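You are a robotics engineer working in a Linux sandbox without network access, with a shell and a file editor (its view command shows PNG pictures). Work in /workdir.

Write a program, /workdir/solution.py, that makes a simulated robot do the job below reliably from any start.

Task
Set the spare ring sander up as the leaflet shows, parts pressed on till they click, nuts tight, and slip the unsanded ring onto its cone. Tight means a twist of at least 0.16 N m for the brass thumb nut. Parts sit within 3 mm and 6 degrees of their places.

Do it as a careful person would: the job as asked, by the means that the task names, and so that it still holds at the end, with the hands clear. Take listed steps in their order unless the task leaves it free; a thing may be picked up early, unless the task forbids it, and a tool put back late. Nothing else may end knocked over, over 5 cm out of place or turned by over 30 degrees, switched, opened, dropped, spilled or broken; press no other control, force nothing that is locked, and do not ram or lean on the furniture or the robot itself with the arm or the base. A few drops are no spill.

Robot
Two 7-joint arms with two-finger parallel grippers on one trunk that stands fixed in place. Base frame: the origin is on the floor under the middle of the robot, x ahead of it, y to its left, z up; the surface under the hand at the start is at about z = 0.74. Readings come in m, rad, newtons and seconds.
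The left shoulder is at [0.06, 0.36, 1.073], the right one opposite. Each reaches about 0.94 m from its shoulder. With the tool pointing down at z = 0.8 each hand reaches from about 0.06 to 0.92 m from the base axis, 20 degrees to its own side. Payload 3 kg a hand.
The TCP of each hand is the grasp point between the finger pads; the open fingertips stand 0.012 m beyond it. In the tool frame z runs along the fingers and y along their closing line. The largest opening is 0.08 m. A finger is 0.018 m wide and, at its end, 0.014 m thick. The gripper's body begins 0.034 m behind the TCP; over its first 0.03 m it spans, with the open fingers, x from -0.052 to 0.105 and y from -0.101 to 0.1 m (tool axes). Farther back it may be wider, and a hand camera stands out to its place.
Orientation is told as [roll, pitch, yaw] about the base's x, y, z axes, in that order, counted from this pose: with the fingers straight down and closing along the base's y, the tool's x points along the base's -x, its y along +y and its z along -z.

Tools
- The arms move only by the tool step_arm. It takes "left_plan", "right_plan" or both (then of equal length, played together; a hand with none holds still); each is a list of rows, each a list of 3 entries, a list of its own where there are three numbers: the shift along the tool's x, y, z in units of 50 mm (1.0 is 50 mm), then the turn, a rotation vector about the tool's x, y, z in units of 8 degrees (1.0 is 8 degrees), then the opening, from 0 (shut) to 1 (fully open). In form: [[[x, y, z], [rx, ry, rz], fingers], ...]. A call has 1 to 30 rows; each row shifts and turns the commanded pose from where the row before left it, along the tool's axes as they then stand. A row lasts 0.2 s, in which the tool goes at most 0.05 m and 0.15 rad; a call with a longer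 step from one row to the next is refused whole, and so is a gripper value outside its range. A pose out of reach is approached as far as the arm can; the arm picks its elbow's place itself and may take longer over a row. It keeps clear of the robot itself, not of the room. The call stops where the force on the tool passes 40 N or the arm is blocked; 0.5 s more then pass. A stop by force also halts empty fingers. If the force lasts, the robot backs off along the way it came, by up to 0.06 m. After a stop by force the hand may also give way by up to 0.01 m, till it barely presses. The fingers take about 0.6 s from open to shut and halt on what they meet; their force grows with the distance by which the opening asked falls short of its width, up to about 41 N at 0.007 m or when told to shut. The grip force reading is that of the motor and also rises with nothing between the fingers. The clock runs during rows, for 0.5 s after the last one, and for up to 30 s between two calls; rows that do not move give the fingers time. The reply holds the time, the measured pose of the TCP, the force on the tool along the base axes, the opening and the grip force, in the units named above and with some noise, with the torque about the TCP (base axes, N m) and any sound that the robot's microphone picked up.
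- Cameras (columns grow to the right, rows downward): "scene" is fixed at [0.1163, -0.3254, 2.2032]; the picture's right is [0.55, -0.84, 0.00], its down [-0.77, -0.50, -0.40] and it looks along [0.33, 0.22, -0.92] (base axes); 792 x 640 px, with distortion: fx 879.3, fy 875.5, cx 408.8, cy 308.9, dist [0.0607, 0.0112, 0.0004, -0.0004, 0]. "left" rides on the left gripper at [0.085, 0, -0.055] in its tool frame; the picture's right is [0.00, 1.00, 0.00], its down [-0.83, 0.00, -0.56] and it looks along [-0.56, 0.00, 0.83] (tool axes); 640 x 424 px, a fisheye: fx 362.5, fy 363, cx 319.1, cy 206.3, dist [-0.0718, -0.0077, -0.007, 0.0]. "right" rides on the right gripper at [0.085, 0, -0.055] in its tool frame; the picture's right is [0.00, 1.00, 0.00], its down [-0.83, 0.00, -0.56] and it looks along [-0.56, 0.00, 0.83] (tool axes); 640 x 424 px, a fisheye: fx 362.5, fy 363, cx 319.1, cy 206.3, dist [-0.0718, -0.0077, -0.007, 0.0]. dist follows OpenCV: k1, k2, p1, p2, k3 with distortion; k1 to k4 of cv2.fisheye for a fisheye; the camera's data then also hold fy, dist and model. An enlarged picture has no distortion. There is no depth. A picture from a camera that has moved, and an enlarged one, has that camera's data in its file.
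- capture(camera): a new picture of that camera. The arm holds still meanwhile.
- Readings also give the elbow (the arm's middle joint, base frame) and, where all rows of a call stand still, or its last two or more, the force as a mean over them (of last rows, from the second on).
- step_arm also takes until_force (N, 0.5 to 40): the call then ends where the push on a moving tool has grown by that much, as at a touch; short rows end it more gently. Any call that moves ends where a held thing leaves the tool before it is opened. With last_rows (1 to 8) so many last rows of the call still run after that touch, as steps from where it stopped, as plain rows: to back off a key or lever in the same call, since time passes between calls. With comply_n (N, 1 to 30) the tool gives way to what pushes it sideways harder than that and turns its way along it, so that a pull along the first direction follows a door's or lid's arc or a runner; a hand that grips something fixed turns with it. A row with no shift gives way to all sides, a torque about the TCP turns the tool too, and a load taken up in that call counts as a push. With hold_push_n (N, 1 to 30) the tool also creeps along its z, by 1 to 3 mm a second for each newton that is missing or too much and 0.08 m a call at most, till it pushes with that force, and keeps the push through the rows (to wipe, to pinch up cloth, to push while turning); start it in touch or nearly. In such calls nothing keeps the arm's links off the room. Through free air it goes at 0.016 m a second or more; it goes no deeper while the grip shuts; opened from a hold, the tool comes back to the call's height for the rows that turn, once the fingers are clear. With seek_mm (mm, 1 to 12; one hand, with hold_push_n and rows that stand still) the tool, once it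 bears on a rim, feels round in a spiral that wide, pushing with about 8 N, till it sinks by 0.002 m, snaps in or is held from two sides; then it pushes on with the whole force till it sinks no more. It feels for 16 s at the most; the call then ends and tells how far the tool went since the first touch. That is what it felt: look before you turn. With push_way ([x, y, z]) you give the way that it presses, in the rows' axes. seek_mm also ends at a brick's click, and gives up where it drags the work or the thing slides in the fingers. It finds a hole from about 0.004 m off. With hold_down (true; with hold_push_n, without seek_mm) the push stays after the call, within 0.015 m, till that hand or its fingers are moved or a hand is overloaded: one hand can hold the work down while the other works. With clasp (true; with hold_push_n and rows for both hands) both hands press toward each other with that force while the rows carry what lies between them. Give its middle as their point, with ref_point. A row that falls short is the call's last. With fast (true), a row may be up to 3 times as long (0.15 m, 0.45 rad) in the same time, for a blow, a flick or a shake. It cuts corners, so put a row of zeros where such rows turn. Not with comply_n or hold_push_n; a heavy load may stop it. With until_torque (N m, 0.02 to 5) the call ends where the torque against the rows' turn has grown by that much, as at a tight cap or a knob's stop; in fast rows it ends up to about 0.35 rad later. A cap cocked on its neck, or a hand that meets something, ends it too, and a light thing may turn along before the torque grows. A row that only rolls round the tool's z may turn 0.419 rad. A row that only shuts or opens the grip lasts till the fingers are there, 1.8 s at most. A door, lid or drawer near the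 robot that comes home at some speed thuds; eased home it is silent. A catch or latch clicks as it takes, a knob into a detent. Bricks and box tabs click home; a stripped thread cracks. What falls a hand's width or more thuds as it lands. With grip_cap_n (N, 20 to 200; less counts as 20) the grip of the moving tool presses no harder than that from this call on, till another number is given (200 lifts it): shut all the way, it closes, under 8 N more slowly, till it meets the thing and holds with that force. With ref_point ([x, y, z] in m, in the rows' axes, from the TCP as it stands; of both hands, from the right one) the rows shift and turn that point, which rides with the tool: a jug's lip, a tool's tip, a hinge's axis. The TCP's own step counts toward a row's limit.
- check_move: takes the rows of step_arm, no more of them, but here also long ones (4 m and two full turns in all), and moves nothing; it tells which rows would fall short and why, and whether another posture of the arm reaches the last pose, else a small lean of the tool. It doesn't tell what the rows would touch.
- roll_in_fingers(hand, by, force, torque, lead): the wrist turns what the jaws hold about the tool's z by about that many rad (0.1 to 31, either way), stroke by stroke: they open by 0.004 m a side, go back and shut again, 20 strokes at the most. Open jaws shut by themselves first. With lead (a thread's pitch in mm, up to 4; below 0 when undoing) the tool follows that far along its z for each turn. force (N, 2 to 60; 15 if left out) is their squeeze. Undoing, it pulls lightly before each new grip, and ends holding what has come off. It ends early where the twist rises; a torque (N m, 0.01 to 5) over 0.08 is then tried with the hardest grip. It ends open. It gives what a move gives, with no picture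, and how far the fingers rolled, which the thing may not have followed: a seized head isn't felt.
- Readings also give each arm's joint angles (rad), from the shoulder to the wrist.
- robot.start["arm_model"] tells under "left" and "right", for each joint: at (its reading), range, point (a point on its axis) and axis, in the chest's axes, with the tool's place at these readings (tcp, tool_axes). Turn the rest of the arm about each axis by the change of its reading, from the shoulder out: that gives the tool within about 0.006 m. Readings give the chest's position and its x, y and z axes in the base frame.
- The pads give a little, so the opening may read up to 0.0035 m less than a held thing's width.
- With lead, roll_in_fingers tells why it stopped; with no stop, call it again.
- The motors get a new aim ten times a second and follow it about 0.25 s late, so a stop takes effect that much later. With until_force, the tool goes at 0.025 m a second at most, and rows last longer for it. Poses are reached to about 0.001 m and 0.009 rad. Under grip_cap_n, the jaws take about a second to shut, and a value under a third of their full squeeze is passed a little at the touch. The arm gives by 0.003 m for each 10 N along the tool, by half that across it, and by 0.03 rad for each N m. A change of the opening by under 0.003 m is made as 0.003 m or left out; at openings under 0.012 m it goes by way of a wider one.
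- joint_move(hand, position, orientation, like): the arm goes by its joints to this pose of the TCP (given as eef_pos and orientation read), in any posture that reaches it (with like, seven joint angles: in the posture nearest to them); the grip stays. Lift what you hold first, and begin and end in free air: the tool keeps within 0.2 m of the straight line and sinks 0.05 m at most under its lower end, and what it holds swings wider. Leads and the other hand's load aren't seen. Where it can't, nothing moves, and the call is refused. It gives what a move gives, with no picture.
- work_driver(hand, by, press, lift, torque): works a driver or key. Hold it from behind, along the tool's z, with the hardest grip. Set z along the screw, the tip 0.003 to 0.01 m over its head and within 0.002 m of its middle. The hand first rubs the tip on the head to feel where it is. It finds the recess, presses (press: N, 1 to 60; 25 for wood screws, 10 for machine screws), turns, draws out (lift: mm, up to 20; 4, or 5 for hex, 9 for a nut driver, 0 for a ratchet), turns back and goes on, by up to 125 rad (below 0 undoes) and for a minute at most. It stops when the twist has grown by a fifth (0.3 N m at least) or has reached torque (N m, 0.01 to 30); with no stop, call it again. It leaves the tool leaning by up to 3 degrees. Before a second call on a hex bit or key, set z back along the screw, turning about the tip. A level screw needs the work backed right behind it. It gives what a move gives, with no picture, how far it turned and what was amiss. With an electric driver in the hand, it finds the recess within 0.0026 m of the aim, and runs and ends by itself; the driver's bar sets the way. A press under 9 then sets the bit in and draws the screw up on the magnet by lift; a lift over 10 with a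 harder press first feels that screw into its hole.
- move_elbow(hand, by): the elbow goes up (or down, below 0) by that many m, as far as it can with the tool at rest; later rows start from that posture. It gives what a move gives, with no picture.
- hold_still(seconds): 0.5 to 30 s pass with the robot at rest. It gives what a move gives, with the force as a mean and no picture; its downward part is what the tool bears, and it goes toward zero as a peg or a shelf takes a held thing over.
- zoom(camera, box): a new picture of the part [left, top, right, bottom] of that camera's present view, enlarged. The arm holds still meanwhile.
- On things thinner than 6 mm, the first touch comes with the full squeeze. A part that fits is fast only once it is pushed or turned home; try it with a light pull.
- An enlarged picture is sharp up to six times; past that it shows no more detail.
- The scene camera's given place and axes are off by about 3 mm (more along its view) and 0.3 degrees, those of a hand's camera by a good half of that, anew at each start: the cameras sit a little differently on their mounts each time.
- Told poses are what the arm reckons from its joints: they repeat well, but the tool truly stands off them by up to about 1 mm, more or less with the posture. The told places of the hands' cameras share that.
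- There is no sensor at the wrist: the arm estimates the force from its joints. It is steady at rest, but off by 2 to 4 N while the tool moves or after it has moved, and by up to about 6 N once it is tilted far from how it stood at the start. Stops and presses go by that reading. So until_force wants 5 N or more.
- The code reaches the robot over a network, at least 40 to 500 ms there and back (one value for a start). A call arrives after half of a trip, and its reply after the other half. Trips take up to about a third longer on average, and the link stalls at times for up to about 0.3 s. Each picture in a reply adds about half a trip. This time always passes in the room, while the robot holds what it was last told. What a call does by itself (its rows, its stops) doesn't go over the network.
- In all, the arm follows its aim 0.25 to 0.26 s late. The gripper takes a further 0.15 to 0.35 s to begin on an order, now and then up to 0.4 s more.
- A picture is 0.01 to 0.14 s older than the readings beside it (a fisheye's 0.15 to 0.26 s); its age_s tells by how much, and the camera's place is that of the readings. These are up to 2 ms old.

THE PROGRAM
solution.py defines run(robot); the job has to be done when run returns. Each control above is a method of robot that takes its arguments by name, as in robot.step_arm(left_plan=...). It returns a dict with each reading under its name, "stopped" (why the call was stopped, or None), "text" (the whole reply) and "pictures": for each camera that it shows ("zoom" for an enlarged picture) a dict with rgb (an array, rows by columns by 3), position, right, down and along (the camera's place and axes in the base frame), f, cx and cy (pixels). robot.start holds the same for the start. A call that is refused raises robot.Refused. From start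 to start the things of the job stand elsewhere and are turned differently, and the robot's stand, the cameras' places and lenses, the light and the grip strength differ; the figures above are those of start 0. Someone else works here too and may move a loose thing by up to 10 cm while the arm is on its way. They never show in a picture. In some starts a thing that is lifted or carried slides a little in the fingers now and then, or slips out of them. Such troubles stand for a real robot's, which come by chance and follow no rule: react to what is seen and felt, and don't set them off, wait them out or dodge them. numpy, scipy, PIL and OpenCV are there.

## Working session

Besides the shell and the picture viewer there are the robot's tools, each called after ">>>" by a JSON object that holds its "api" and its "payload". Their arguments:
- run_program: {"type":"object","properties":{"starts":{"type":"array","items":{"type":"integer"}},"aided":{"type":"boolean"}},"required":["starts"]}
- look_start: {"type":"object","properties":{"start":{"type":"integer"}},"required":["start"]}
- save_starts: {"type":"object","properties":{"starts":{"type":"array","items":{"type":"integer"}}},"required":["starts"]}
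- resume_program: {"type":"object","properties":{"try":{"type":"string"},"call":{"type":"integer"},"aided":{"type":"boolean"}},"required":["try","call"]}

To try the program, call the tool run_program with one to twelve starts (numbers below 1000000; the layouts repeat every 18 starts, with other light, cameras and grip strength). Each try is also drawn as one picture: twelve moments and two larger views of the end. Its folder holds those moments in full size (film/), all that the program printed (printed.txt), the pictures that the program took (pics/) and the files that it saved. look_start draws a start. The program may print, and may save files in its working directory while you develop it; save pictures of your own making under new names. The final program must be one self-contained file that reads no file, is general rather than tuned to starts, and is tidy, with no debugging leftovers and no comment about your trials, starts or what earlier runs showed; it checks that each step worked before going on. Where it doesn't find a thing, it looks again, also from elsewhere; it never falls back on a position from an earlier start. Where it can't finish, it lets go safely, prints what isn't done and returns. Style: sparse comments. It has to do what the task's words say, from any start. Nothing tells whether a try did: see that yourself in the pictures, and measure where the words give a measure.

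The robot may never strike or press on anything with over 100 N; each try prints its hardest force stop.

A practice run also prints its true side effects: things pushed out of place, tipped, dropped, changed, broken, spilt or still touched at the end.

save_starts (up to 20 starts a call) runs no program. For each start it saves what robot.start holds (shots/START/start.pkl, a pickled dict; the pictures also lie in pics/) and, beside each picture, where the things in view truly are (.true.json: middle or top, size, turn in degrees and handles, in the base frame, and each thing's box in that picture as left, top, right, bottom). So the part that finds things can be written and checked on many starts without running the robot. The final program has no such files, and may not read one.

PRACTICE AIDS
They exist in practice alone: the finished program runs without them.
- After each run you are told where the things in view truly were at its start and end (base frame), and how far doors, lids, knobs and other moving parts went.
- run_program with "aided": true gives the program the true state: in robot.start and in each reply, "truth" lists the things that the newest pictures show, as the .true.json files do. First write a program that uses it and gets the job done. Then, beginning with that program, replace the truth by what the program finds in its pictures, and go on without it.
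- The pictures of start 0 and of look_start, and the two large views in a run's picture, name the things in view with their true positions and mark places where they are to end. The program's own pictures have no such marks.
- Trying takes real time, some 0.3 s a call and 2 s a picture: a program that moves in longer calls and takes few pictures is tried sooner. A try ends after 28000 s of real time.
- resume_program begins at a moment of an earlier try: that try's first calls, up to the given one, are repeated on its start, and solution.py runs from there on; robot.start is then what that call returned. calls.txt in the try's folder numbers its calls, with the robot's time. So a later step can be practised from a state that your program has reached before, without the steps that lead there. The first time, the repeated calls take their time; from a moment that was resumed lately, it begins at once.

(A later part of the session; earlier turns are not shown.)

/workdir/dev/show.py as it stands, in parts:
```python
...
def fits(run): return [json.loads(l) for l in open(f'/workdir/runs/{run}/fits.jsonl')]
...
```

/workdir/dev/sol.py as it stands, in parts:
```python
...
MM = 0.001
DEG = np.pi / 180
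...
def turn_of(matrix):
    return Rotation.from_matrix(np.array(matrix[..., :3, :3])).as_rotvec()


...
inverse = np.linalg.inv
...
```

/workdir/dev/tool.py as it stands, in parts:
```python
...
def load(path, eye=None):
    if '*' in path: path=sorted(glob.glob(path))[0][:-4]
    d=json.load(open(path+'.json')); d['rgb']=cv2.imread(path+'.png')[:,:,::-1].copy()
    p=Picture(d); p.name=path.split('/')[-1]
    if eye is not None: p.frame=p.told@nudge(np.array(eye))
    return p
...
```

```bash
cd /workdir; grep -v " fit " runs/038_start104/log.txt | cut -c1-200 | tail -n 16; cat src/z_dev.py; cat src/d_arm.py; tail -n 40 runs/038_start104/calls.txt | cut -c1-150
```

```text
459 TROUBLE capacitor cover there is no place to lay it down
459 TROUBLE capacitor cover there is no place to lay it down
459 TROUBLE capacitor cover there is no place to lay it down
459 TROUBLE capacitor cover there is no place to lay it down
459 TROUBLE capacitor cover there is no place to lay it down
459 TROUBLE capacitor cover there is no place to lay it down
459 TROUBLE capacitor cover there is no place to lay it down
459 TROUBLE capacitor cover there is no place to lay it down
459 TROUBLE capacitor cover there is no place to lay it down
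459 TROUBLE capacitor cover there is no free way for the hand
459 TROUBLE capacitor cover there is no free way for the hand
459 TROUBLE capacitor cover there is no free way for the hand
459 TROUBLE capacitor cover there is no free way for the hand
459 TROUBLE capacitor cover there is no free way for the hand
592 approach left -0.15 side [-0.34 0.25 -0.00] of 10 F [-3.10 -0.70 -2.50] False
594 approach left 0.45 side [-0.24 0.14 -0.00] of 6 F [-2.70 -0.20 -1.90] False


import os, time, traceback  #DEV
LIMIT = 7000  #DEV
KEEP_ON, SKIP, T0, STATE = True, (), time.time(), dict(t=0, truth=[], pic=0)  #DEV
NAMES = dict(zip((CAPACITOR, COVER, NUT, FLANGE, DRUM, FELT, COLLAR, PAN, TAPER, CONE, CLAMP, RING), ('black capacitor', 'capacitor cover', 'brass thumb nut', 'steel flange', 'emery drum', 'hard felt wheel', 'black locking collar', 'blue dust pan', 'steel taper', 'sandpaper cone', 'brass clamp ring', 'unsanded ring')))  #DEV
def text(x):  #DEV
    if isinstance(x, (list, tuple, np.ndarray)): return '[' + ' '.join(text(e) for e in x) + ']'  #DEV
    return (f'{x:.2f}' if abs(x) < 10 else f'{x:.1f}') if isinstance(x, (float, np.floating)) else str(x)  #DEV
def log(*words, to='log.txt'):  #DEV
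    if STATE['t']: open(to, 'a').write(f"{STATE['t']:.0f} " + ' '.join(text(w) for w in words) + '\n')  #DEV
def describe(h):  #DEV
    lean = swing(-Z, h[:3, 2]); yaw = turn_of(turn(-lean) @ h[:3, :3] @ DOWN)[2]; t = h[:3, :3].T @ lean  #DEV
    return f'{yaw/DEG:.0f}/{t[1]/DEG:.0f}' + (f'/{t[0]/DEG:.0f}' if abs(t[0]) > .02 else '')  #DEV
def trace(arm, reply):  #DEV
    STATE['t'], STATE['truth'] = reply['time_s'], reply.get('truth', STATE['truth'])  #DEV
    STATE['pic'] += STATE['t'] > 0  #DEV
    if time.time() - T0 > LIMIT: raise SystemExit('dev time limit')  #DEV
    extra = [l for l in reply['text'].splitlines() if not l.startswith(('left_', 'right_', 'chest', 'time_s', 'stops so far', 'truth')) and 'until_force' not in l]  #DEV
    log(STATE['pic'], arm.name[0], arm.pose[:3, 3] / MM, describe(arm.pose), 'F', arm.force, 'op', arm.opening / MM, 'q', reply[arm.name + '_joint angles'], 'room', posture(arm.side, arm.pose)[2], 'elbow', (posture(arm.side, arm.pose)[1] - reply[arm.name + '_elbow']) / MM, 'W', round(time.time() - T0), extra, to='calls.log')  #DEV
    if any('heard' in l for l in extra): log('HEARD', [l for l in extra if 'heard' in l])  #DEV
    if reply.get('stopped') and 'as much as was asked' not in reply['stopped']: log('STOPPED', reply['stopped'][:150])  #DEV
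def trace_picture(arm, reply, picture):  #DEV
    STATE['truth'] = reply.get('truth', []); STATE['pic'] += 1; picture.number = STATE['pic']  #DEV
    log(STATE['pic'], 'picture', to='calls.log')  #DEV
def audit(pictures, shapes, frame, six, share, sigma):  #DEV
    if not STATE['t']: return  #DEV
    kind = next((k for k in NAMES if k.shapes is shapes), None)  #DEV
    name = kind.name if kind else next(k for k, v in globals().items() if v is shapes)  #DEV
    true = [np.array(t['centre']) - frame[:3, 3] for t in STATE['truth'] if kind and t['name'] == NAMES[kind]]  #DEV
    numbers = [p.number for p in pictures]  #DEV
    log('fit', name, numbers, 'share', share, 'moved', six[:3] / MM, six[3:] / DEG, *(('true-est', min(true, key=length) / MM) if true else ('at', frame[:3, 3] / MM, turn_of(frame)[2] / DEG)))  #DEV
    import json; open('fits.jsonl', 'a').write(json.dumps(dict(name=name, pics=numbers, share=share, sigma=list(map(float, sigma)), frame=frame.tolist(), cams=[p.frame.tolist() for p in pictures], hiders=[[f.tolist() for _, f in p.hiders] for p in pictures], true=(min(true, key=length) + frame[:3, 3]).tolist() if true else None)) + '\n')  #DEV
def hopeless(part, trouble):  #DEV
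    part.troubles = getattr(part, 'troubles', 0) + 1  #DEV
    return KEEP_ON and ('no grip' in str(trouble) or 'not found' in str(trouble) or part.troubles >= 3)  #DEV
def skipped(part):  #DEV
    return part.kind.name in SKIP  #DEV
def dump(job):  #DEV
    import pickle; b = job.bench  #DEV
    pickle.dump(dict(motor=b.motor, leaflets=b.leaflets, frames=[p.frame for p in b.parts], goal=STATE.get('goal'), arms=[dict(name=a.name, side=a.side, aim=a.aim, pose=a.pose, gap=a.gap, opening=a.opening, load=a.load and b.parts.index(a.load), grip=a.grip, width=a.width) for a in job.arms]), open(f"state{STATE['t']:.0f}.pkl", 'wb'))  #DEV
def hand_solids(hand, gap): return [(HAND[1:2], hand), *((FINGER, hand @ frame) for frame in finger_frames(gap))]  #DEV


# ---------------------------------------------------------------- arms

UPPER_ARM, FOREARM, FOREARM_SLANT = 0.3266, 0.3928, 12.1 * DEG
# Balls that cover the forearm: share of the way from wrist to elbow, offset toward the other arm, radius.
FOREARM_BALLS = np.array([*((share, 0, 0.068) for share in (0, 0.2, 0.4, 0.6)),
                          (0, 0.08, 0.057), (0.15, 0.085, 0.045), (0.3, 0.08, 0.045)])
FULL_GAP = 0.08
SHOULDER = np.array([0.06, 0.36, 1.073])
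PLAIN_POSTURE = [0, 0.4, 0, 1.5, 0, 1.3, 0]


class Trouble(Exception):
    """A step has not worked."""


class NoWay(Trouble):
    """The hand cannot be brought to a place."""


def posture(side, hands):
    """Wrist and elbow with the elbow up, and the least room (rad, or 2 cm of reach) left to a limit of the arm."""
    way, shoulder = hands[..., :3, 2], SHOULDER * (1, side, 1)
    wrist = flange = hands[..., :3, 3] - 0.207 * way
    for _ in range(5):
        span = length(wrist - shoulder, axis=-1, keepdims=True)
        ahead = (wrist - shoulder) / span
        up = unit(across(Z, ahead))
        bend = np.arccos(np.clip((span ** 2 + FOREARM ** 2 - UPPER_ARM ** 2) / (2 * span * FOREARM), -1, 1))
        fore = ahead * np.cos(bend + FOREARM_SLANT) - up * np.sin(bend + FOREARM_SLANT)
        out = unit(across(fore, way))
        before, wrist = wrist, flange - 0.088 * out
    elbow = wrist - FOREARM * (ahead * np.cos(bend) - up * np.sin(bend))
    twist = np.arccos(np.clip((unit(np.cross(way, fore)) * np.cross(ahead, up)).sum(-1), -1, 1))
    pitch = np.arccos(np.clip((fore * way).sum(-1), -1, 1))
    back = -hands[..., :3, 0]
    roll = side * np.arctan2((np.cross(back, out) * way).sum(-1), (back * out).sum(-1))
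    roll = (roll + 0.785 + np.pi) % (2 * np.pi) - np.pi
    stretch = (UPPER_ARM + FOREARM - length(wrist - shoulder, axis=-1)) / 0.02
    folded = 2.5 * (pitch - 0.17) - length(wrist - before, axis=-1) / 0.03
    return wrist, elbow, np.min([stretch, 2.0 - twist, folded, 3.0 - pitch, 2.8 - np.abs(roll)], axis=0)


def leaning(yaw, tilt):
    return turn(Z * yaw) @ DOWN @ turn(Y * tilt)


def glide(start, end, full_turns=0, stride=0.04):
    """Poses from one to the other on a straight line, the lean and the yaw changing evenly."""
    leans = [swing(-Z, frame[:3, 2]) for frame in (start, end)]
    yaws = [turn_of(turn(-lean) @ frame[:3, :3] @ DOWN)[2] for lean, frame in zip(leans, (start, end))]
    spin = (yaws[1] - yaws[0] + np.pi) % (2 * np.pi) - np.pi + full_turns * 2 * np.pi
    shift = end[:3, 3] - start[:3, 3]
    count = int(max(length(shift) / stride, np.hypot(spin, length(leans[1] - leans[0])) / 0.12)) + 1
    share = np.arange(1, count + 1)[:, None] / count
    axes = turn(leans[0] + share * (leans[1] - leans[0])) @ turn(Z * (yaws[0] + share * spin)) @ DOWN
    return pose(start[:3, 3] + share * shift, axes)


def apart(one, other):
    """Distance and angle between two frames."""
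    return length(one[:3, 3] - other[:3, 3]), length(turn_of(one[:3, :3].T @ other[:3, :3]))


def alike(frames, frame):
    """Which frames are turned much as that one."""
    return (frames[:, :3, :3] * frame[:3, :3]).sum((1, 2)) > 2.8


class Arm:
    def __init__(self, robot, name):
        self.robot, self.name, self.side = robot, name, 1 if name == 'left' else -1
        self.shoulder, self.lens = SHOULDER * (1, self.side, 1), Picture(robot.start['pictures'][name])
        self.eye, self.gap, self.clicks, self.pops = CAMERA, FULL_GAP, 0, 0
        self.load, self.grip, self.width = None, None, 0
        self.read(robot.start)
        self.aim = self.pose

    def listen(self, reply):
        sounds = ' '.join(line for line in reply['text'].splitlines() if 'heard' in line)
        self.clicks += sounds.count('snap')
        self.pops += sounds.count('pop')

    def read(self, reply):
        axes = Rotation.from_euler('xyz', reply[self.name + '_orientation']).as_matrix() @ DOWN
        self.pose = pose(reply[self.name + '_eef_pos'], axes)
        self.opening, self.force = reply[self.name + '_opening'], np.array(reply[self.name + '_ft_force'])
        yaw, pitch = reply[self.name + '_joint angles'][:2]
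        self.wound = abs(yaw) > 1.6 and pitch < 0  # the shoulder is turned back to front
        self.listen(reply)
        trace(self, reply)  #DEV
        if self.load and (self.opening < 0.4 * self.width or 'left the tool' in (reply['stopped'] or '')):
            self.load.hint, self.load, self.aim = (self.pose @ inverse(self.grip))[:3, 3], None, self.pose
            raise Trouble('it slipped out of the fingers')
        return reply['stopped']

    def follow(self, poses, pace=0.048, rest=0, **options):
        """Moves through the poses at `pace` a row; gives the reason if it was stopped.

        Rows count from the commanded pose, `aim`, and are taken to 0.1 mm."""
        rows, aims = [], [self.aim]
        for there in [*poses, *[None] * rest]:
            there = aims[-1] if there is None else there
            shift, angle = apart(aims[-1], there)
            for left in range(int(max(shift / pace, angle / 0.147)) + 1, 0, -1):
                step = inverse(aims[-1]) @ there
                step = np.r_[np.round(step[:3, 3] / left, 4), np.round(turn_of(step) / left, 3)]
                rows.append([(step[:3] / 0.05).tolist(), (step[3:] / (8 * DEG)).tolist(), self.gap / FULL_GAP])
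                aims.append(aims[-1] @ nudge(step))
        for first in range(0, len(rows), 30):
            reply = self.robot.step_arm(**{self.name + '_plan': rows[first:first + 30]}, **options)
            stopped = self.read(reply)
            if not stopped and 'out of reach' in reply['text'] and apart(self.pose, aims[:first + 31][-1])[0] > 8 * MM:
                self.aim = self.pose
                raise NoWay(f'the {self.name} arm fell short')
            if stopped:
                self.aim = self.pose
                return stopped
        self.aim = aims[-1]
        if not options and apart(aims[0], self.aim)[0] > 0.02:
            off = inverse(self.aim) @ self.pose
            astray = length(off[:3, 3]) > 1.6 * MM or length(turn_of(off)) > 1.2 * DEG
            log('off', (self.pose - self.aim)[:3, 3] / MM, length(turn_of(off)) / DEG, to='log.txt' if astray else 'calls.log')  #DEV
            self.aim = self.aim @ nudge(np.r_[off[:3, 3], turn_of(off)] * (1 if astray else 0.3))
        return None

    def move(self, poses, pace=0.048, **options):
        stopped = self.follow(poses, pace, **options)
        if stopped:
            raise Trouble(f'the {self.name} arm was stopped: {stopped}')

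    def straighten(self):
        """Goes by the joints to a place high over the bench, in the plain posture."""
        with suppress(self.robot.Refused):
            self.read(self.robot.joint_move(hand=self.name, position=[0.68, 0.42 * self.side, 1.14],
                                            orientation=[0, 0, 0], like=PLAIN_POSTURE))
            self.aim = self.pose

    def set_gap(self, gap, **options):
        self.gap = min(gap, FULL_GAP)
        self.follow([], rest=1, **options)

    def approach(self, goal, force, pace=1.5 * MM):
        """Goes toward `goal`, giving way sideways, until it is resisted with `force` or something clicks;
        gives the distance left."""
        way, clicks, left = unit((goal - self.aim)[:3, 3]), self.clicks, np.inf
        for _ in range(6):
            stopped = self.follow([goal], pace, rest=2, until_force=force)
            before, left = left, (goal - self.pose)[:3, 3] @ way
            log('approach left', left / MM, 'side', ((self.pose - goal)[:3, 3] + way * left) / MM, 'of', force, 'F', self.force, bool(stopped))  #DEV
            if stopped and 'as much as was asked' in stopped:
                self.aim = shifted(goal, -way * left)
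            if not stopped or self.clicks > clicks or before - left < MM:
                break
            goal = pose(self.pose[:3, 3] + way * left, goal[:3, :3])
        return left

    def push(self, way, force, travel, aside=0 * Z):
        """Pushes along `way`, harder by steps up to `force`, until something clicks or gives by `travel`.

        The arm yields least toward its shoulder, so the aim is steered to keep the push straight; the tool is
        led onto the line that runs `aside` from where it begins."""
        clicks, idle, start = self.clicks, self.force, self.pose[:3, 3]
        out = unit(start - self.shoulder)
        give = (0.55 * np.eye(3) - 0.33 * np.outer(out, out)) * MM
        for wanted in (*range(7, force - 1, 4), force, force, force):
            step = give @ (wanted * way + self.force - idle) * 0.85 + across(start + aside - self.pose[:3, 3], way) * 0.6
            stopped = self.follow([shifted(self.aim, step)], 1.2 * MM, rest=3)
            log('push', wanted, 'F', self.force - idle, 'went', (self.pose[:3, 3] - start) / MM, 'aim', (self.aim - self.pose)[:3, 3] / MM)  #DEV
            if stopped or self.clicks > clicks or (self.pose[:3, 3] - start) @ way > travel:
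                break
        self.follow([pose(self.pose[:3, 3], self.aim[:3, :3])], 4 * MM, rest=2)

    def feel(self, way):
        """Feels round for the opening while pushing along `way`."""
        self.follow([], rest=3, hold_push_n=10, seek_mm=3, push_way=(way @ self.pose[:3, :3]).tolist())
        self.aim = self.pose

    def solids(self, hand, gap):
        """What hides things from the hand's own camera, the load last."""
        solids = [(HAND[1:2], hand), *((FINGER, hand @ frame) for frame in finger_frames(gap))]
        return solids + [(self.load.kind.shapes, hand @ inverse(self.grip))] if self.load else solids

    def picture(self, reply, key):
        picture = Picture(reply['pictures'][key])
        picture.hand = picture.told @ inverse(CAMERA)
        picture.frame = picture.hand @ self.eye
        picture.hiders = self.solids(picture.hand, self.opening)
        self.listen(reply)
        trace_picture(self, reply, picture)  #DEV
        return picture

    def capture(self):
        return self.picture(self.robot.capture(camera=self.name), self.name)

    def zoom(self, points, margin=6 * MM):
        """An enlarged picture of these points."""
        points = apply(inverse(self.pose @ self.eye), points)
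        size = np.array(self.lens.rgb.shape[1::-1])
        pixels = np.clip(self.lens.project(points), 0, size)
        low, high = pixels.min(0), pixels.max(0)
        half = np.clip((high - low).max() / 2 + margin * self.lens.focal[0] / length(points.mean(0)), 40, 205)
        middle = np.clip((low + high) / 2, half, size - half).astype(int)
        box = np.r_[middle - int(half), middle + int(half)].tolist()
        return self.picture(self.robot.zoom(camera=self.name, box=box), 'zoom')

    def calibrate(self):
        """Finds how the camera sits on the hand, from the edges of the finger pads."""
        sights = []
        for gap in (0.024, FULL_GAP):
            self.set_gap(gap)
            self.follow([], rest=1)
            lines = pad_lines(self.opening)
            points = apply(self.pose, np.vstack(lines[0].chains))
            for group in (points,) if gap < FULL_GAP else np.split(points.reshape(-1, 2, 2, 3), 2, axis=1):
                picture = self.zoom(group.reshape(-1, 3))
                picture.hiders = []
                sights.append(Sight(picture, lines, lambda six: (np.eye(4), CAMERA @ nudge(six)), step=0.7 * MM))
        six, share = max((fit(sights, [1.8 * MM, 1.8 * MM, 3 * MM] + [0.2 * DEG] * 3) for _ in range(4)),
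                         key=lambda each: each[1])
        log('eye', self.name, np.round(six * 1000, 1), round(share, 2))  #DEV
        if share > 0.7:
            self.eye = CAMERA @ nudge(six)
170 457.6 s step_arm
171 459.2 s step_arm
172 466.0 s zoom
173 473.2 s zoom
174 480.2 s zoom
175 487.6 s zoom
176 494.5 s zoom
177 501.3 s zoom
178 502.6 s zoom
179 503.8 s zoom
180 505.1 s zoom
181 506.4 s zoom
182 507.8 s zoom
183 509.1 s zoom
184 510.4 s zoom
185 511.7 s zoom
186 513.1 s zoom
187 514.4 s zoom
188 515.7 s zoom
189 517.1 s zoom
190 518.4 s zoom
191 519.7 s zoom
192 521.0 s zoom
193 522.4 s zoom
194 523.7 s zoom
195 525.0 s zoom
196 536.7 s zoom
197 547.1 s zoom
198 557.6 s zoom
199 567.9 s zoom
200 578.2 s zoom
201 585.7 s step_arm
202 588.1 s step_arm
203 588.2 s zoom
204 591.6 s step_arm
205 594.2 s step_arm
206 595.5 s step_arm
207 597.1 s step_arm
208 600.9 s step_arm
209 602.0 s step_arm
```

```bash
cd /workdir; cat src/b_models.py; ls runs/038_start104/pics | tail -50 | grep png | tr '\n' ' '
```

```text
# ---------------------------------------------------------------- the things

BOTH = (-1, 1)
ALONG_Y = turn(-X * np.pi / 2)
AXIS = dict(at=(0, 0, 88), axes=ALONG_Y)

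# The motor's frame lies on the bench under its middle; the long shaft points along +y.
STUDS = [Shape([(0, 162), (2.95, 162), (2.95, 217, -0.8), (0, 217)], at=(0, 36.5 * s, 0)) for s in BOTH]
TOP = [block((-25, -57, 140), (25, 57, 162), 1, 1),
       Shape([(0, 162), (3, 162), (3, 168.4, 0.8), (0, 168.4, 0.8)], (13.5, 20.3)),
       *(block((-3, 7.5 * s, 161), (3, 12.6 * s, 162.2)) for s in BOTH), *STUDS]
HUBS = Shape([(0, -94.7), (26.4, -94.7, 1.5), (26.4, 94.7, 1.5), (0, 94.7)], **AXIS)
SHAFT = [HUBS, Shape([(0, 94.7), (11, 94.7), (11, 111), (5.96, 111), (5.96, 183, -2), (0, 183)], **AXIS)]
STUB = [HUBS, Shape([(0, -121), (8, -121, -1.25), (8, -94.7), (0, -94.7)], **AXIS)]
BRACKETS = [block((64 * s, 73 * t - 195, 0), corner, 0.5, 0.5) for s in BOTH for t in BOTH
            for corner in ((58 * s, 52 * t - 195, 8), (39.5 * s, 79 * t - 195, 8))]
CASING = [Shape([(0, -88), (27, -88), (46, -81), (58, -70), (65, -55), (65, 55), (58, 70), (46, 81), (27, 88), (0, 88)],
                seen=False, **AXIS),
          *(Shape([(0, -73), (9, -73), (9, 73), (0, 73)], at=(51 * s, 0, 88 + 51 * t), axes=ALONG_Y, seen=False)
            for s in BOTH for t in BOTH),
          block((-55, -50, 0), (55, 50, 40), seen=False), block((-68.5, -26, 70), (-60, 26, 106), seen=False),
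          block((-63.6, -58.2, 0), (63.6, 58.2, 8.4), 2, 2), block((55, -27, 62), (91.4, 27, 116), 3, 3)]
MOTOR = [*CASING, *TOP, *SHAFT, STUB[1], *BRACKETS]
RACK = [block((-212.5, -412, 0), (-137.5, 350, 8)),
        *(block((-175 - x, y - half, 8), (-175 + x, y + half, 14)) for x, y, half in (
            (22, 305, 14.5), (18, 245, 9.5), (21, 180, 11.5), (18, 120, 9.5), (16, 55, 11.5), (14.5, -27, 13),
            (12, -119, 4), (16.5, -192, 6), (12, -260, 4), (17, -325, 9), (14, -380, 10.5)))]
# The wall, and the end of the bench where another job stands.
KEEP_OFF = [block((290, -900, 0), (400, 1200, 900)), block((-400, 555, 0), (-80, 1200, 25)),
            block((-80, 555, 0), (90, 1200, 140)), block((80, 535, 0), (290, 1200, 275))]

# A leaflet's frame lies in the middle of its front foot.
LEAFLET = [block((54, -225, -40), (107, 225, 277), axes=turn(Y * 27 * DEG)), block((50, -225, 0), (300, 225, 90))]
LEAFLET_RIM = [Lines([(135, -210, 265), (0, -210, 0), (0, 210, 0), (135, 210, 265)])]

HAND = [block((22, -13, -80), (110, 13, -45)), block((-22, -101, -64), (22, 101, -34)),
        block((-32, -101, -107), (32, 101, -64)), block((-52, -16, -77), (-22, 16, -41)),
        block((-25, -88, -147), (25, 88, -110)), Shape([(0, -160), (44, -160), (44, -107), (0, -107)])]
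PAD = [block((-9, 0, -5), (9, 14.5, 12))]
FINGER = [*PAD, block((-10.5, 10, -34), (10.5, 26, -20)),
          block((-10.5, 5.6, -22), (10.5, 19.6, -5), axes=turn(X * 31 * DEG))]


def finger_frames(gap):
    return [pose(Y * gap / 2), pose(-Y * gap / 2, turn(Z * np.pi))]


def pad_lines(gap):
    chains = [[(8.78, 2, 10.4), (8.78, 13.8, 10.4)], [(8.78, 2, -4.83), (8.78, 9, -4.83)],
              [(8.78, 9.47, 9.9), (8.78, 9.47, -4.3)], [(8.78, 14.35, 9.7), (8.78, 14.35, -4.1)],
              [(-8.78, 2, -4.83), (-8.78, 6.5, -4.83)]]
    return [Lines(*((chain + Y * gap / MM / 2) * (1, s, 1) for chain in chains for s in BOTH))]


PALM = [*itertools.product((-12, -4, 4, 12), range(-92, 93, 8), [-34]), *((x, 0, -45) for x in range(32, 105, 8))]
PLUG = [*itertools.product([-51], (-14, 14), (-43, -54, -65, -76))]
HAND_SKIN = np.r_[skin(HAND[:2], 11 * MM), np.array(PALM) * MM, skin(HAND[2:], 16 * MM)]
HAND_SKIN = np.r_[HAND_SKIN[distance(HAND, np.eye(4), HAND_SKIN + Z * 0.5 * MM) > -0.1 * MM], np.array(PLUG) * MM]
PAD_SKIN, FINGER_SKIN = skin(PAD, 4 * MM), skin(FINGER[1:], 8 * MM)
FINGER_ROOM = np.r_[np.full(len(PAD_SKIN), 1.0 * MM), np.full(len(FINGER_SKIN), 2 * MM)]
HAND_ROOM = np.r_[FINGER_ROOM, FINGER_ROOM, np.full(len(HAND_SKIN), 4 * MM)]
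SPARE = 10 * MM
PAD_FACE = np.array([(x, 0, z) for x in np.linspace(-8, 8, 9) for z in np.linspace(-4, 10, 8)]) * MM
PAD_CORNERS = np.array([(9 * s * MM, 14 * t * MM, 12 * MM, 1) for s in BOTH for t in BOTH])
HAND_CORNERS = np.array([(x, y, shape.high[2], 1) for shape in HAND[:4]
                         for x in (shape.low[0], shape.high[0]) for y in (shape.low[1], shape.high[1])])


def hand_points(gap):
    return np.vstack([*(apply(frame, np.r_[PAD_SKIN, FINGER_SKIN]) for frame in finger_frames(gap)), HAND_SKIN])


# Colours against the bench's wood: log brightness, log red/green, log blue/green; then their spreads.
BLACK = (-0.1, -0.23, 0.19), (0.45, 0.08, 0.1)
GREY = (0.68, -0.225, 0.16), (0.35, 0.06, 0.07)
SHADED = (-0.05, -0.23, 0.15), (0.4, 0.04, 0.05)
STEEL = (0.7, -0.18, 0.12), (0.6, 0.09, 0.1)
WHITE = (0.88, -0.18, 0.1), (0.35, 0.07, 0.08)
RED = (-0.08, 0.33, 0.11), (0.5, 0.12, 0.12)
TAN = (0.7, -0.1, -0.07), (0.3, 0.06, 0.08)
BRASS = (0.1, 0.0, -0.7), (0.9, 0.25, 0.3)
BLUE = (0.35, -0.38, 0.21), (0.4, 0.07, 0.08)
GREEN = (0.45, -0.28, 0.12), (0.45, 0.045, 0.06)

SPINS = [Z * angle * DEG for angle in range(0, 360, 15)]
HALF_TURNS = [Z * 0, Z * np.pi]
FLAT, ON_EDGE, ON_SIDE, UPSET = Z * 0, Y * np.pi / 2, X * np.pi / 2, X * np.pi


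class Kind:
    """A sort of part. `holds` are (middle, closing axis, width) in mm, `twins` the turns that leave it alike,
    `rests` the turns in which it can lie, the handiest first; turned by `reverse` it fits as well; set down
    tilted by any of `rocks` degrees, it still comes to rest."""

    def __init__(self, name, shapes, colour, holds, twins=SPINS, rests=(ON_EDGE, FLAT), reverse=None, squeeze=200,
                 rocks=()):
        self.name, self.shapes, self.colour, self.reverse, self.squeeze = name, shapes, colour, reverse, squeeze
        self.rocks = [0, *(s * rock for rock in rocks for s in BOTH)]
        self.points = skin(shapes, 6 * MM)
        self.twins = pose(axes=turn(twins))
        self.round = twins is SPINS
        self.rests, self.size = turn(rests), length(self.points, axis=1).max()
        tilts = (78, 90, 96, 106, 117) if self.size > 0.05 else range(0, 181 if reverse is None else 91, 15)
        self.postures = []
        for axes in turn(np.outer(tilts, Y) * DEG) if self.round else self.rests:
            count = 1 + int((20 + 400 * self.size) * length(axes[:2, 2])) if self.round else 36
            span = 2 * np.pi / (1 if self.round else len(twins))
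            self.postures += list(turn(np.outer(np.arange(count) * span / count, Z)) @ axes)
        found = []
        for middle, closing, width in holds:
            level = np.c_[np.cross(closing, np.roll(closing, 1)), closing, np.roll(closing, 1)]
            axes = turn(np.arange(0, 360, 5)[:, None] * DEG * closing) @ level
            grips = np.vstack([pose((middle - axes @ (side, 0, depth)) * MM, axes)
                               for side in (0, 4, -4, 7, -7) for depth in (2.5, 6, 8.5, 10)])
            gaps = [distance(shapes, np.eye(4), apply(grips, PAD_FACE + Y * s * width / 2 * MM), 2 * MM) for s in BOTH]
            touch = np.clip(1 - np.array(gaps) / (1.5 * MM), 0, 1).mean(2).min(0)
            found.append((grips, np.full(len(grips), width * MM), touch))
        grips, widths, touch = (np.concatenate(each) for each in zip(*found))
        for width in set(widths):
            touch[widths == width] /= touch[widths == width].max()
        firm = touch > 0.35
        self.grips, self.widths, self.costs = grips[firm], widths[firm], 3 * (1 - touch[firm]) ** 2

    def standing(self, axes, place):
        return pose(place - Z * (self.points @ axes[2]).min(), axes)

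    def lying(self, frame, level):
        """The frame in which it comes to rest on the bench from this one."""
        ups = np.vstack([self.twins[:, :3, :3] @ rest[2] for rest in self.rests]) @ frame[:3, :3].T
        if self.round:
            ups = np.array([rest[2, 2] * frame[:3, 2] + length(rest[2, :2]) * unit(across(Z, frame[:3, 2]))
                            for rest in self.rests])
        return self.standing(turn(swing(ups[ups[:, 2].argmax()], Z)) @ frame[:3, :3], np.r_[frame[:2, 3], level])

    def set_down(self, rest, place):
        """The frames in which it may be let go to lie in that rest, and their costs."""
        twins = turn(HALF_TURNS if self.round else [FLAT])
        options = [(self.standing(turn(Z * yaw * DEG) @ rest @ turn(Y * rock * DEG) @ twin, place), 0.035 * abs(rock))
                   for rock in self.rocks for twin in twins for yaw in range(0, 360, 30)]
        return (np.array(each) for each in zip(*options))


def disc(name, colour, radius, bore, width, *bevels):
    holds = [((0, 0, 0), Y, 2 * radius), *(((radius - 6, 0, 0), Z * s, width) for s in BOTH)]
    kind = Kind(name, [tube(radius, bore, width, *bevels)], colour, holds, reverse=UPSET, rocks=[7])
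    kind.costs += 2 * (kind.widths < kind.widths.max())
    return kind


CAPACITOR = Kind('capacitor', [block((-13, -20, -16), (13, 20, 16), 1.5, 1.5, 1.5)], BLACK,
                 [(middle, closing * s, width) for s in BOTH for middle, closing, width in (
                     ((0, 0, 0), X, 26), ((0, 0, 7), X, 26), ((0, 0, 0), Z, 32), ((-5, 0, 0), Z, 32), ((0, 0, 0), Y, 40),
                     *(((6.5 * t, 0, 13 * u), Y, 40) for t in BOTH for u in BOTH),
                     *(((0, 14 * t, 13), X, 26) for t in BOTH))],
                 [FLAT], (FLAT, ON_EDGE, -ON_EDGE, ON_SIDE, -ON_SIDE, UPSET), reverse=Z * np.pi,
                 rocks=[10])
COVER = Kind('capacitor cover',
             [Shape([(9.8, -21), (12.3, -21), (12.3, 21, 7), (-60, 21), (-60, 18.5), (9.8, 18.5, 4.5)], (11.1, 41.7)),
              Lines(*(circle((0, 36.5 * s, 21), 3.7) for s in BOTH))], (GREY, SHADED),
             [(middle, closing * s, width) for s in BOTH for middle, closing, width in (
                 ((0, 0, 6), X, 46.8), ((0, 0, -8), X, 46.8), *(((0, 32 * t, 6 * u - 3), X, 46.8) for t in BOTH for u in BOTH),
                 *(((15 * t, 45.5 * u, 0), Z, 42) for t in BOTH for u in BOTH))],
             HALF_TURNS, (FLAT, ON_SIDE, -ON_SIDE, ON_EDGE, -ON_EDGE, UPSET))
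COVER.costs += 3 * (np.abs(COVER.grips[:, 1, 3]) > 15 * MM)
NUT = Kind('thumb nut', [Shape([(3.3, -8), (5.3, -8), (5.3, -1.3), (12, -1.3), (12, 8, -0.62), (3.3, 8, -0.85)])],
           BRASS, [((0, 0, 3), Y, 24), ((0, 0, 0), Y, 24)], rests=(FLAT, ON_EDGE / 2, ON_EDGE, UPSET), rocks=(7, 15))
FLANGE = disc('flange', STEEL, 16.95, 6.34, 10.05)
DRUM = disc('emery drum', (RED, TAN), 26.9, 6.34, 20)
FELT = disc('felt wheel', WHITE, 23.94, 6.34, 14)
COLLAR = disc('locking collar', BLACK, 12.95, 6.22, 14)
PAN = Kind('dust pan',
           [Shape([(-120, -18), (11, -18, 5), (11, 18, 0.8), (8.2, 18, 0.8), (8.2, -15.5, 3), (-120, -15.5)], (44, 59))],
           BLUE, [(middle, closing * s, 2.8) for s in BOTH for t in BOTH
                  for middle, closing in (((53.6 * t, 0, 8), X), ((0, 68.6 * t, 8), Y))], HALF_TURNS, [FLAT])
TAPER = Kind('steel taper',
             [Shape([(8, -67.5, -0.5), (11.6, -67.5, -0.5), (11.6, -37.5, 2), (1.55, 67.5), (0, 67.5),
                     (0, -43), (8, -43)])], STEEL, [((0, 0, height), Y, 23) for height in (-50, -44)], rests=[Y * 95 * DEG])
POINTED = [*TAPER.shapes, Lines(*[circle((0, 0, 67.5), 1.5)] * 6)]  # in a fit, the tip counts several times
CONE = Kind('sandpaper cone',
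            [Shape([(11.36, -55), (13, -55), (11.9, -42.4), (13.9, -42.4), (13.9, -37), (11.4, -37), (3.06, 55), (0, 55),
                    (0, 52), (1.6, 52)])], RED, [((0, 0, -42), Y, 27)], rests=[Y * 96.5 * DEG], squeeze=20)
CLAMP = disc('clamp ring', BRASS, 14.32, 11.53, 9, 0.6, 0.47)
RING = disc('unsanded ring', STEEL, 11.17, 9.66, 12.05, 0.33, 0.35)


class Seat:
    """Where a part goes, in the motor's frame and in mm: it enters along -`way` over the last `depth`, and a click
    fit stops `detent` short till it is pressed. `site` is what it is aimed at, `pocket` its place in the rack,
    `fork` the opening that bears on its back, `aside` the side from which it has to come."""

    def __init__(self, kind, middle, way, depth, site, pocket=None, detent=0, fork=None, aside=(0, 0, 0)):
        self.kind, self.way, self.depth, self.site, self.detent = kind, way, depth * MM, site, detent * MM
        self.frame = pose(np.array(middle) * MM, turn(swing(Z, way)))
        self.pocket = pocket and pose(np.array((-175, *pocket)) * MM, self.frame[:3, :3])
        self.fork, self.aside = fork, np.array(aside) * MM


SEATS = [Seat(CAPACITOR, (0, 0, 178), Z, 6.3, TOP, detent=5, fork=0),
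         Seat(COVER, (0, 0, 183), Z, 54.5, TOP),
         Seat(NUT, (0, 36.5, 218), Z, 7, STUDS),
         Seat(NUT, (0, -36.5, 218), Z, 7, STUDS),
         Seat(FLANGE, (0, 116, 88), Y, 72, SHAFT, (245, 24.8), fork=16),
         Seat(DRUM, (0, 131, 88), Y, 62, SHAFT, (305, 34.6), fork=16),
         Seat(FELT, (0, 148, 88), Y, 42, SHAFT, (180, 31.7), fork=16),
         Seat(FLANGE, (0, 160, 88), Y, 28, SHAFT, (120, 24.8), fork=16),
         Seat(COLLAR, (0, 174, 88), Y, 16, SHAFT, (55, 21), detent=1.5, fork=14),
         Seat(PAN, (0, -195, 18), Z, 8.3, BRACKETS, aside=(0, -16, 0)),
         Seat(TAPER, (0, -166, 88), -Y, 22.3, STUB, (-77.5, 19.6), detent=2, fork=0),
         Seat(CONE, (0, -189, 88), -Y, 99.5, STUB, (-230, 21), detent=1.5, fork=0),
         Seat(CLAMP, (0, -156.5, 88), -Y, 92, STUB, (-325, 22), detent=2, fork=24),
         Seat(RING, (0, -176.5, 88), -Y, 73.5, STUB, (-380, 19), fork=20)]
211_zoom.png 212_zoom.png 213_zoom.png 214_zoom.png 215_zoom.png 216_zoom.png 217_zoom.png 218_zoom.png 219_zoom.png 220_zoom.png 221_zoom.png 223_zoom.png 224_zoom.png 225_zoom.png 226_zoom.png 227_zoom.png 228_zoom.png 229_zoom.png 230_zoom.png 231_zoom.png 232_zoom.png 234_zoom.png 235_zoom.png 236_zoom.png 240_zoom.png 
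```

```bash
cd /workdir; grep -n "picture" runs/038_start104/calls.log | tail -45 | head -16 | tr '\n' ';'; echo; ls runs/038_start104/pics | grep png | tail -46 | head -20 | tr '\n' ' '; echo; awk '$1>=430 && $1<=470' runs/038_start104/calls.log | cut -c1-170; awk '$1>=430 && $1<=475' runs/038_start104/log.txt | grep " fit " | cut -c1-200 | head; awk '$1>=575' runs/038_start104/log.txt | cut -c1-200
```

```text
163:291 124 picture;171:299 130 picture;175:310 133 picture;180:322 137 picture;183:327 139 picture;186:331 141 picture;190:342 144 picture;193:364 146 picture;198:376 150 picture;201:381 152 picture;204:384 154 picture;207:388 156 picture;208:388 157 picture;212:425 160 picture;220:451 166 picture;228:459 172 picture;
147_zoom.png 149_zoom.png 156_zoom.png 159_zoom.png 164_zoom.png 166_left.png 168_zoom.png 172_zoom.png 175_zoom.png 179_zoom.png 181_left.png 184_zoom.png 186_zoom.png 187_zoom.png 191_zoom.png 198_zoom.png 205_zoom.png 206_zoom.png 207_zoom.png 208_zoom.png 
432 162 l [560.4 -30.4 770.7] 91/35 F [-2.30 -0.40 1.60] op 22.1 q [0.33 0.73 0.35 1.96 1.13 0.30 1.07] room 0.63 elbow [-32.7 -46.4 4.27] W 758 [left joints allow a turn
433 163 l [560.2 -30.3 769.5] 91/35 F [-3.10 -0.70 -0.30] op 33.0 q [0.33 0.73 0.35 1.95 1.13 0.30 1.07] room 0.63 elbow [-32.1 -46.9 4.49] W 759 [left joints allow a tur
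435 164 l [559.8 -30.6 830.2] 91/35 F [-2.80 1.30 -1.90] op 33.0 q [0.35 0.58 0.30 2.03 1.06 0.37 1.20] room 0.76 elbow [-24.0 -35.2 1.97] W 760 [left joints allow a turn
435 off [-0.50 0.18 -0.16] 0.12
451 165 l [754.9 218.5 807.5] 99/55 F [-5.60 -1.10 -0.70] op 56.9 q [-0.10 0.88 0.16 1.56 1.15 0.93 0.88] room 0.75 elbow [-0.62 -23.0 0.60] W 779 [left joints allow a tu
451 off [0.75 0.01 -0.37] 0.12
451 166 picture
453 167 l [760.3 177.6 779.5] 99/55 F [-4.40 -0.80 0.30] op 56.9 q [-0.04 0.97 0.18 1.49 1.16 0.87 0.89] room 0.70 elbow [-2.42 -27.2 1.14] W 781 [left joints allow a tur
453 off [0.24 0.62 0.12] 0.13
455 168 l [760.5 177.1 769.3] 99/55 F [-4.30 -0.20 -1.50] op 56.9 q [-0.02 0.99 0.16 1.48 1.19 0.88 0.87] room 0.69 elbow [-1.76 -23.0 0.42] W 781 [left joints allow a tu
456 169 l [760.5 177.1 769.3] 99/55 F [-4.50 -0.10 -1.40] op 47.0 q [-0.02 0.99 0.16 1.48 1.19 0.88 0.87] room 0.69 elbow [-1.85 -23.1 0.66] W 782 [left joints allow a tu
458 170 l [760.5 177.1 769.3] 99/55 F [-4.20 -0.20 -1.30] op 47.0 q [-0.02 0.99 0.16 1.48 1.19 0.88 0.87] room 0.69 elbow [-1.85 -23.1 0.66] W 783 [left joints allow a tu
459 171 l [753.8 217.6 808.2] 99/55 F [-4.60 -0.60 -2.30] op 47.0 q [-0.07 0.88 0.14 1.57 1.16 0.94 0.88] room 0.74 elbow [-0.17 -19.8 0.68] W 785 [left joints allow a tu
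459 off [0.01 0.14 0.21] 0.14
459 172 picture
459 173 picture
459 174 picture
459 175 picture
459 176 picture
459 177 picture
459 178 picture
459 179 picture
459 180 picture
459 181 picture
459 182 picture
459 183 picture
459 184 picture
459 185 picture
459 186 picture
459 187 picture
459 188 picture
459 189 picture
459 190 picture
459 191 picture
459 192 picture
459 193 picture
459 194 picture
459 195 picture
459 196 picture
459 197 picture
459 198 picture
459 199 picture
459 200 picture
451 fit capacitor cover [166] share 0.92 moved [-0.42 -1.01 0.21] [0.00 0.00 0.01 0.02 -0.00 -0.00] at [766.0 138.5 761.5] 8.79
459 fit capacitor cover [172] share 0.87 moved [0.25 -0.87 0.05] [-0.59 -0.33 -0.55 0.00 -0.00 -0.00] at [760.5 179.1 800.3] 8.63
459 fit capacitor cover [173] share 0.83 moved [0.45 -0.97 0.30] [-0.44 -0.32 -0.86 0.00 -0.00 0.00] at [760.3 179.1 800.4] 8.76
459 fit capacitor cover [174] share 0.60 moved [-1.11 -0.57 1.29] [0.01 1.56 -0.61 -0.00 -0.00 -0.00] at [759.9 179.0 799.7] 9.07
459 fit capacitor cover [174] share 0.63 moved [3.82 -0.23 -1.62] [0.45 -3.34 -0.54 0.00 -0.00 0.00] at [759.8 178.9 802.5] 9.48
459 fit capacitor cover [175] share 0.44 moved [-0.39 -0.30 0.78] [0.62 0.01 -0.92 -0.00 0.00 -0.00] at [759.6 179.0 799.0] 10.1
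459 fit capacitor cover [175] share 0.61 moved [6.76 -0.31 -3.13] [0.41 -6.25 -0.67 0.00 -0.00 0.00] at [759.4 178.8 803.5] 9.91
459 fit capacitor cover [176] share 0.59 moved [1.56 -0.46 -0.38] [-0.32 -0.99 -1.30 0.00 -0.00 0.00] at [759.0 178.7 804.5] 10.4
459 fit capacitor cover [176] share 0.56 moved [4.04 -0.08 -2.61] [0.95 -4.25 -0.53 0.00 0.00 0.00] at [758.9 179.2 805.9] 11.1
459 fit capacitor cover [177] share 0.58 moved [1.59 -0.43 -0.43] [-0.36 -1.06 -1.32 0.00 -0.00 0.00] at [758.6 178.5 805.6] 10.8
588 fit capacitor cover [203] share 0.22 moved [0.31 0.03 -1.31] [-0.51 -0.33 0.16 0.00 0.00 0.00] at [697.3 289.4 854.4] -110.0
588 fit capacitor cover [203] share 0.22 moved [1.12 -0.05 -0.65] [0.34 0.86 -0.39 0.00 0.00 0.00] at [696.7 290.7 853.9] -111.1
592 approach left -0.15 side [-0.34 0.25 -0.00] of 10 F [-3.10 -0.70 -2.50] False
594 approach left 0.45 side [-0.24 0.14 -0.00] of 6 F [-2.70 -0.20 -1.90] False
```

```bash
cd /workdir; ls runs/038_start104/film; cd dev; export OMP_NUM_THREADS=1 OPENBLAS_NUM_THREADS=1; cat show.py | tail -5; S=420 python show.py 038_start104 156 166 172 173 175 203
```

```text
00_0s.png
01_18s.png
02_63s.png
03_91s.png
04_142s.png
05_174s.png
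06_226s.png
07_269s.png
08_338s.png
09_412s.png
10_514s.png
11_602s.png
        n,*k=a.split(':'); fs=[f for f in F if int(n) in f['pics']]; f=fs[int(k[0])] if k else max(fs,key=lambda f:f['share'])
        p=picture(run,f,f['pics'].index(int(n))); im=draw(p,[(shapes_of(f['name']),np.array(f['frame']))],step=float(os.environ.get('STEP',.0008)))
        if size!=640: im=cv2.resize(im,(size,size*im.shape[0]//im.shape[1]),interpolation=cv2.INTER_AREA)
        ims.append(im)
    sheet(ims,int(os.environ.get('C',2)))
```

```bash
cd /workdir/dev; grep -n "def sheet" -A8 tool.py; ls -t *.png /tmp/*.png 2>/dev/null | head -3
```

```text
21:def sheet(ims, cols, out='/tmp/m.png', scale=1):
22-    ims=[cv2.resize(i,None,fx=scale,fy=scale,interpolation=cv2.INTER_AREA) if scale!=1 else i for i in ims]
23-    h=max(i.shape[0] for i in ims)+3; w=max(i.shape[1] for i in ims)+3
24-    W=np.zeros((h*((len(ims)+cols-1)//cols),w*cols,3),np.uint8)
25-    for k,i in enumerate(ims): W[k//cols*h:k//cols*h+i.shape[0],k%cols*w:k%cols*w+i.shape[1]]=i
26-    cv2.imwrite(out,W[:,:,::-1])
27-def crop(p,im,c,r,size=480):
28-    u=p.pixels(np.array([c]))[0]; k=r*p.focal[0]/length(c-p.frame[:3,3])
29-    M=np.array([[size/2/k,0,size/2-u[0]*size/2/k],[0,size/2/k,size/2-u[1]*size/2/k]])
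/tmp/m.png
/tmp/tip348.png
/tmp/tip322.png
```

View /tmp/m.png

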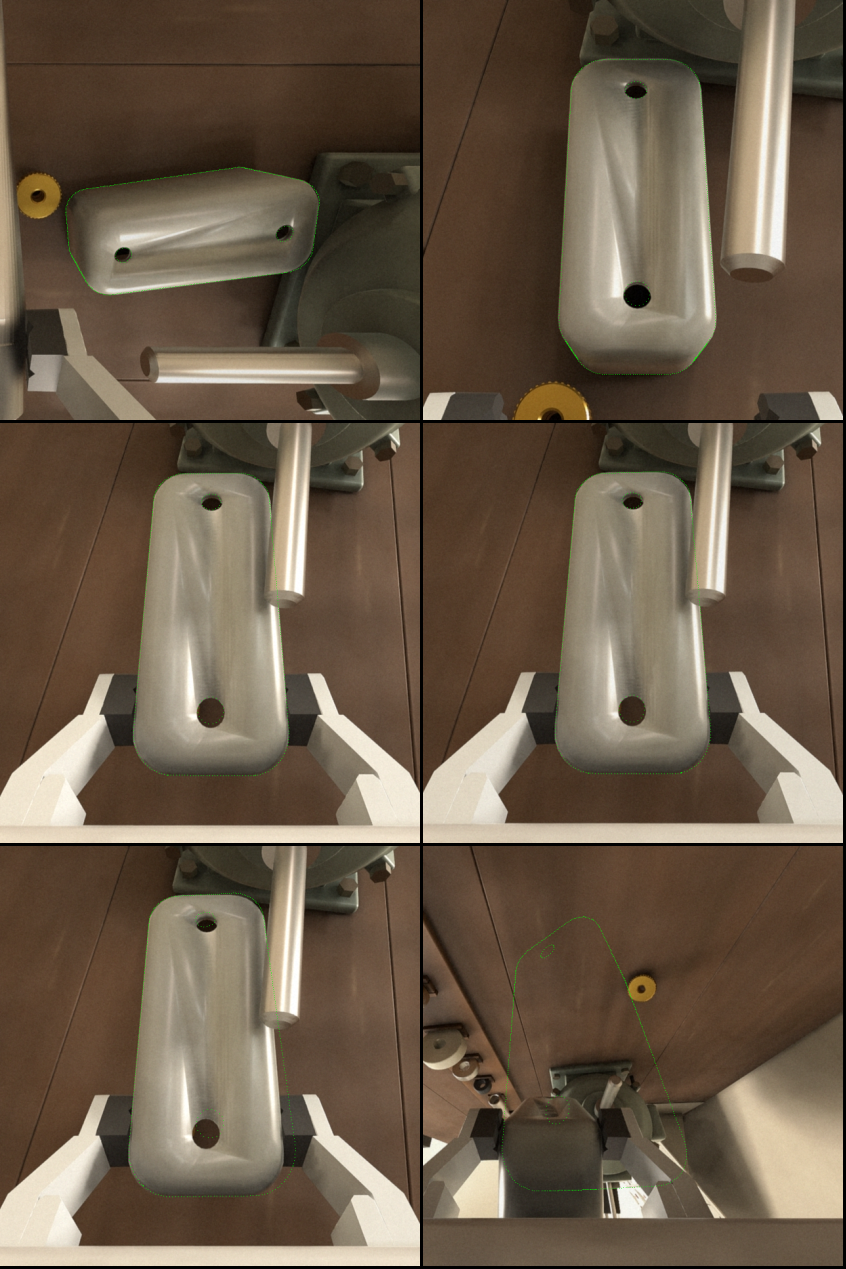

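View /workdir/runs/038_start104/film/11_602s.png

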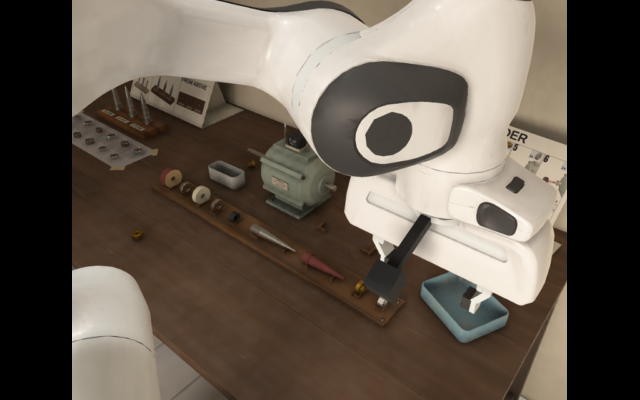

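```bash
cd /workdir/dev; export OMP_NUM_THREADS=1 OPENBLAS_NUM_THREADS=1; cat > t70.py <<'E'
from tool import *
import pickle, sol
run='038_start104'
F=[json.loads(l) for l in open(f'/workdir/runs/{run}/fits.jsonl')]
S=pickle.load(open(f'/workdir/runs/{run}/state459.pkl','rb'))
a=S['arms'][0]; print(a['name'],a['load'])
for f in F:
    if f['pics'][0] in (172,173,174):
        h=np.array(f['hiders'][0][0]); d=inverse(a['pose'])@h
        print(f['pics'],np.round(d[:3,3]/MM,2),np.round(turn_of(d)/DEG,2))
E
python t70.py; grep -n "def locate" -A22 ../src/c_vision.py; grep -n "^CAMERA" -B1 -A2 ../src/*.py; ls t*.py | tr '\n' ' '; grep -ln "pkl" t*.py | tail -3
```

```text
left 1
[172] [ 0.24 -1.14  0.46] [0.03 0.02 0.03]
[173] [ 0.24 -1.14  0.46] [0.03 0.02 0.03]
[174] [ 0.24 -1.14  0.45] [0.03 0.01 0.03]
[174] [ 0.24 -1.14  0.45] [0.03 0.01 0.03]
264:def locate(pictures, shapes, frame, sigma, about=None, hiders=(), step=1.5 * MM):
265-    """Fits a solid near `frame`; sigma gives its freedom in mm and degrees along and round the axes of `about`.
266-
267-    Its size is left a little free, as edges never lie quite where they seem to."""
268-    about = pose(frame[:3, 3]) if about is None else about
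269-    rest = inverse(about) @ frame
270-    points = skin(shapes, 0.02)
271-    middle, half = (points.mean(0), np.ptp(points, axis=0) / 2) if len(points) else (0 * Z, np.ones(3))
272-
273-    def place(values):
274-        swell = values[6:] / half
275-        return about @ nudge(values) @ rest @ pose(-middle * swell, np.diag(1 + swell))
276-
277-    def sight(picture):
278-        return Sight(picture, shapes, lambda values: (place(values), picture.frame), hiders, step)
279-
280-    values, share = fit([sight(picture) for picture in pictures], np.r_[sigma, [BLUR] * 3] * np.repeat([MM, DEG, MM], 3))
281-    audit(pictures, shapes, about @ nudge(values) @ rest, values, share, sigma)  #DEV
282-    return about @ nudge(values) @ rest, share
283-
284-
285-def recognise(pictures, kind, place, solids):
286-    """The share of edges seen and the frame of the best match for a part near a place on the bench."""
../src/c_vision.py-4-
../src/c_vision.py:5:CAMERA = pose((0.085, 0, -0.055), np.c_[Y, (-0.8267, 0, -0.5627), (-0.5627, 0, 0.8267)])
../src/c_vision.py-6-BLUR = 0.15
../src/c_vision.py-7-
t1.py t10.py t11.py t12.py t13.py t14.py t15.py t16.py t17.py t18.py t19.py t2.py t20.py t21.py t22.py t23.py t24.py t25.py t26.py t27.py t28.py t29.py t3.py t30.py t31.py t32.py t33.py t34.py t35.py t36.py t37.py t38.py t39.py t4.py t40.py t41.py t42.py t43.py t44.py t45.py t46.py t47.py t48.py t49.py t5.py t50.py t51.py t52.py t53.py t54.py t55.py t56.py t57.py t58.py t59.py t6.py t60.py t61.py t62.py t63.py t64.py t65.py t66.py t67.py t68.py t69.py t7.py t70.py t71.py t72.py t73.py t74.py t75.py t76.py t77.py t8.py t9.py tool.py tr.py t67.py
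t69.py
t70.py
```

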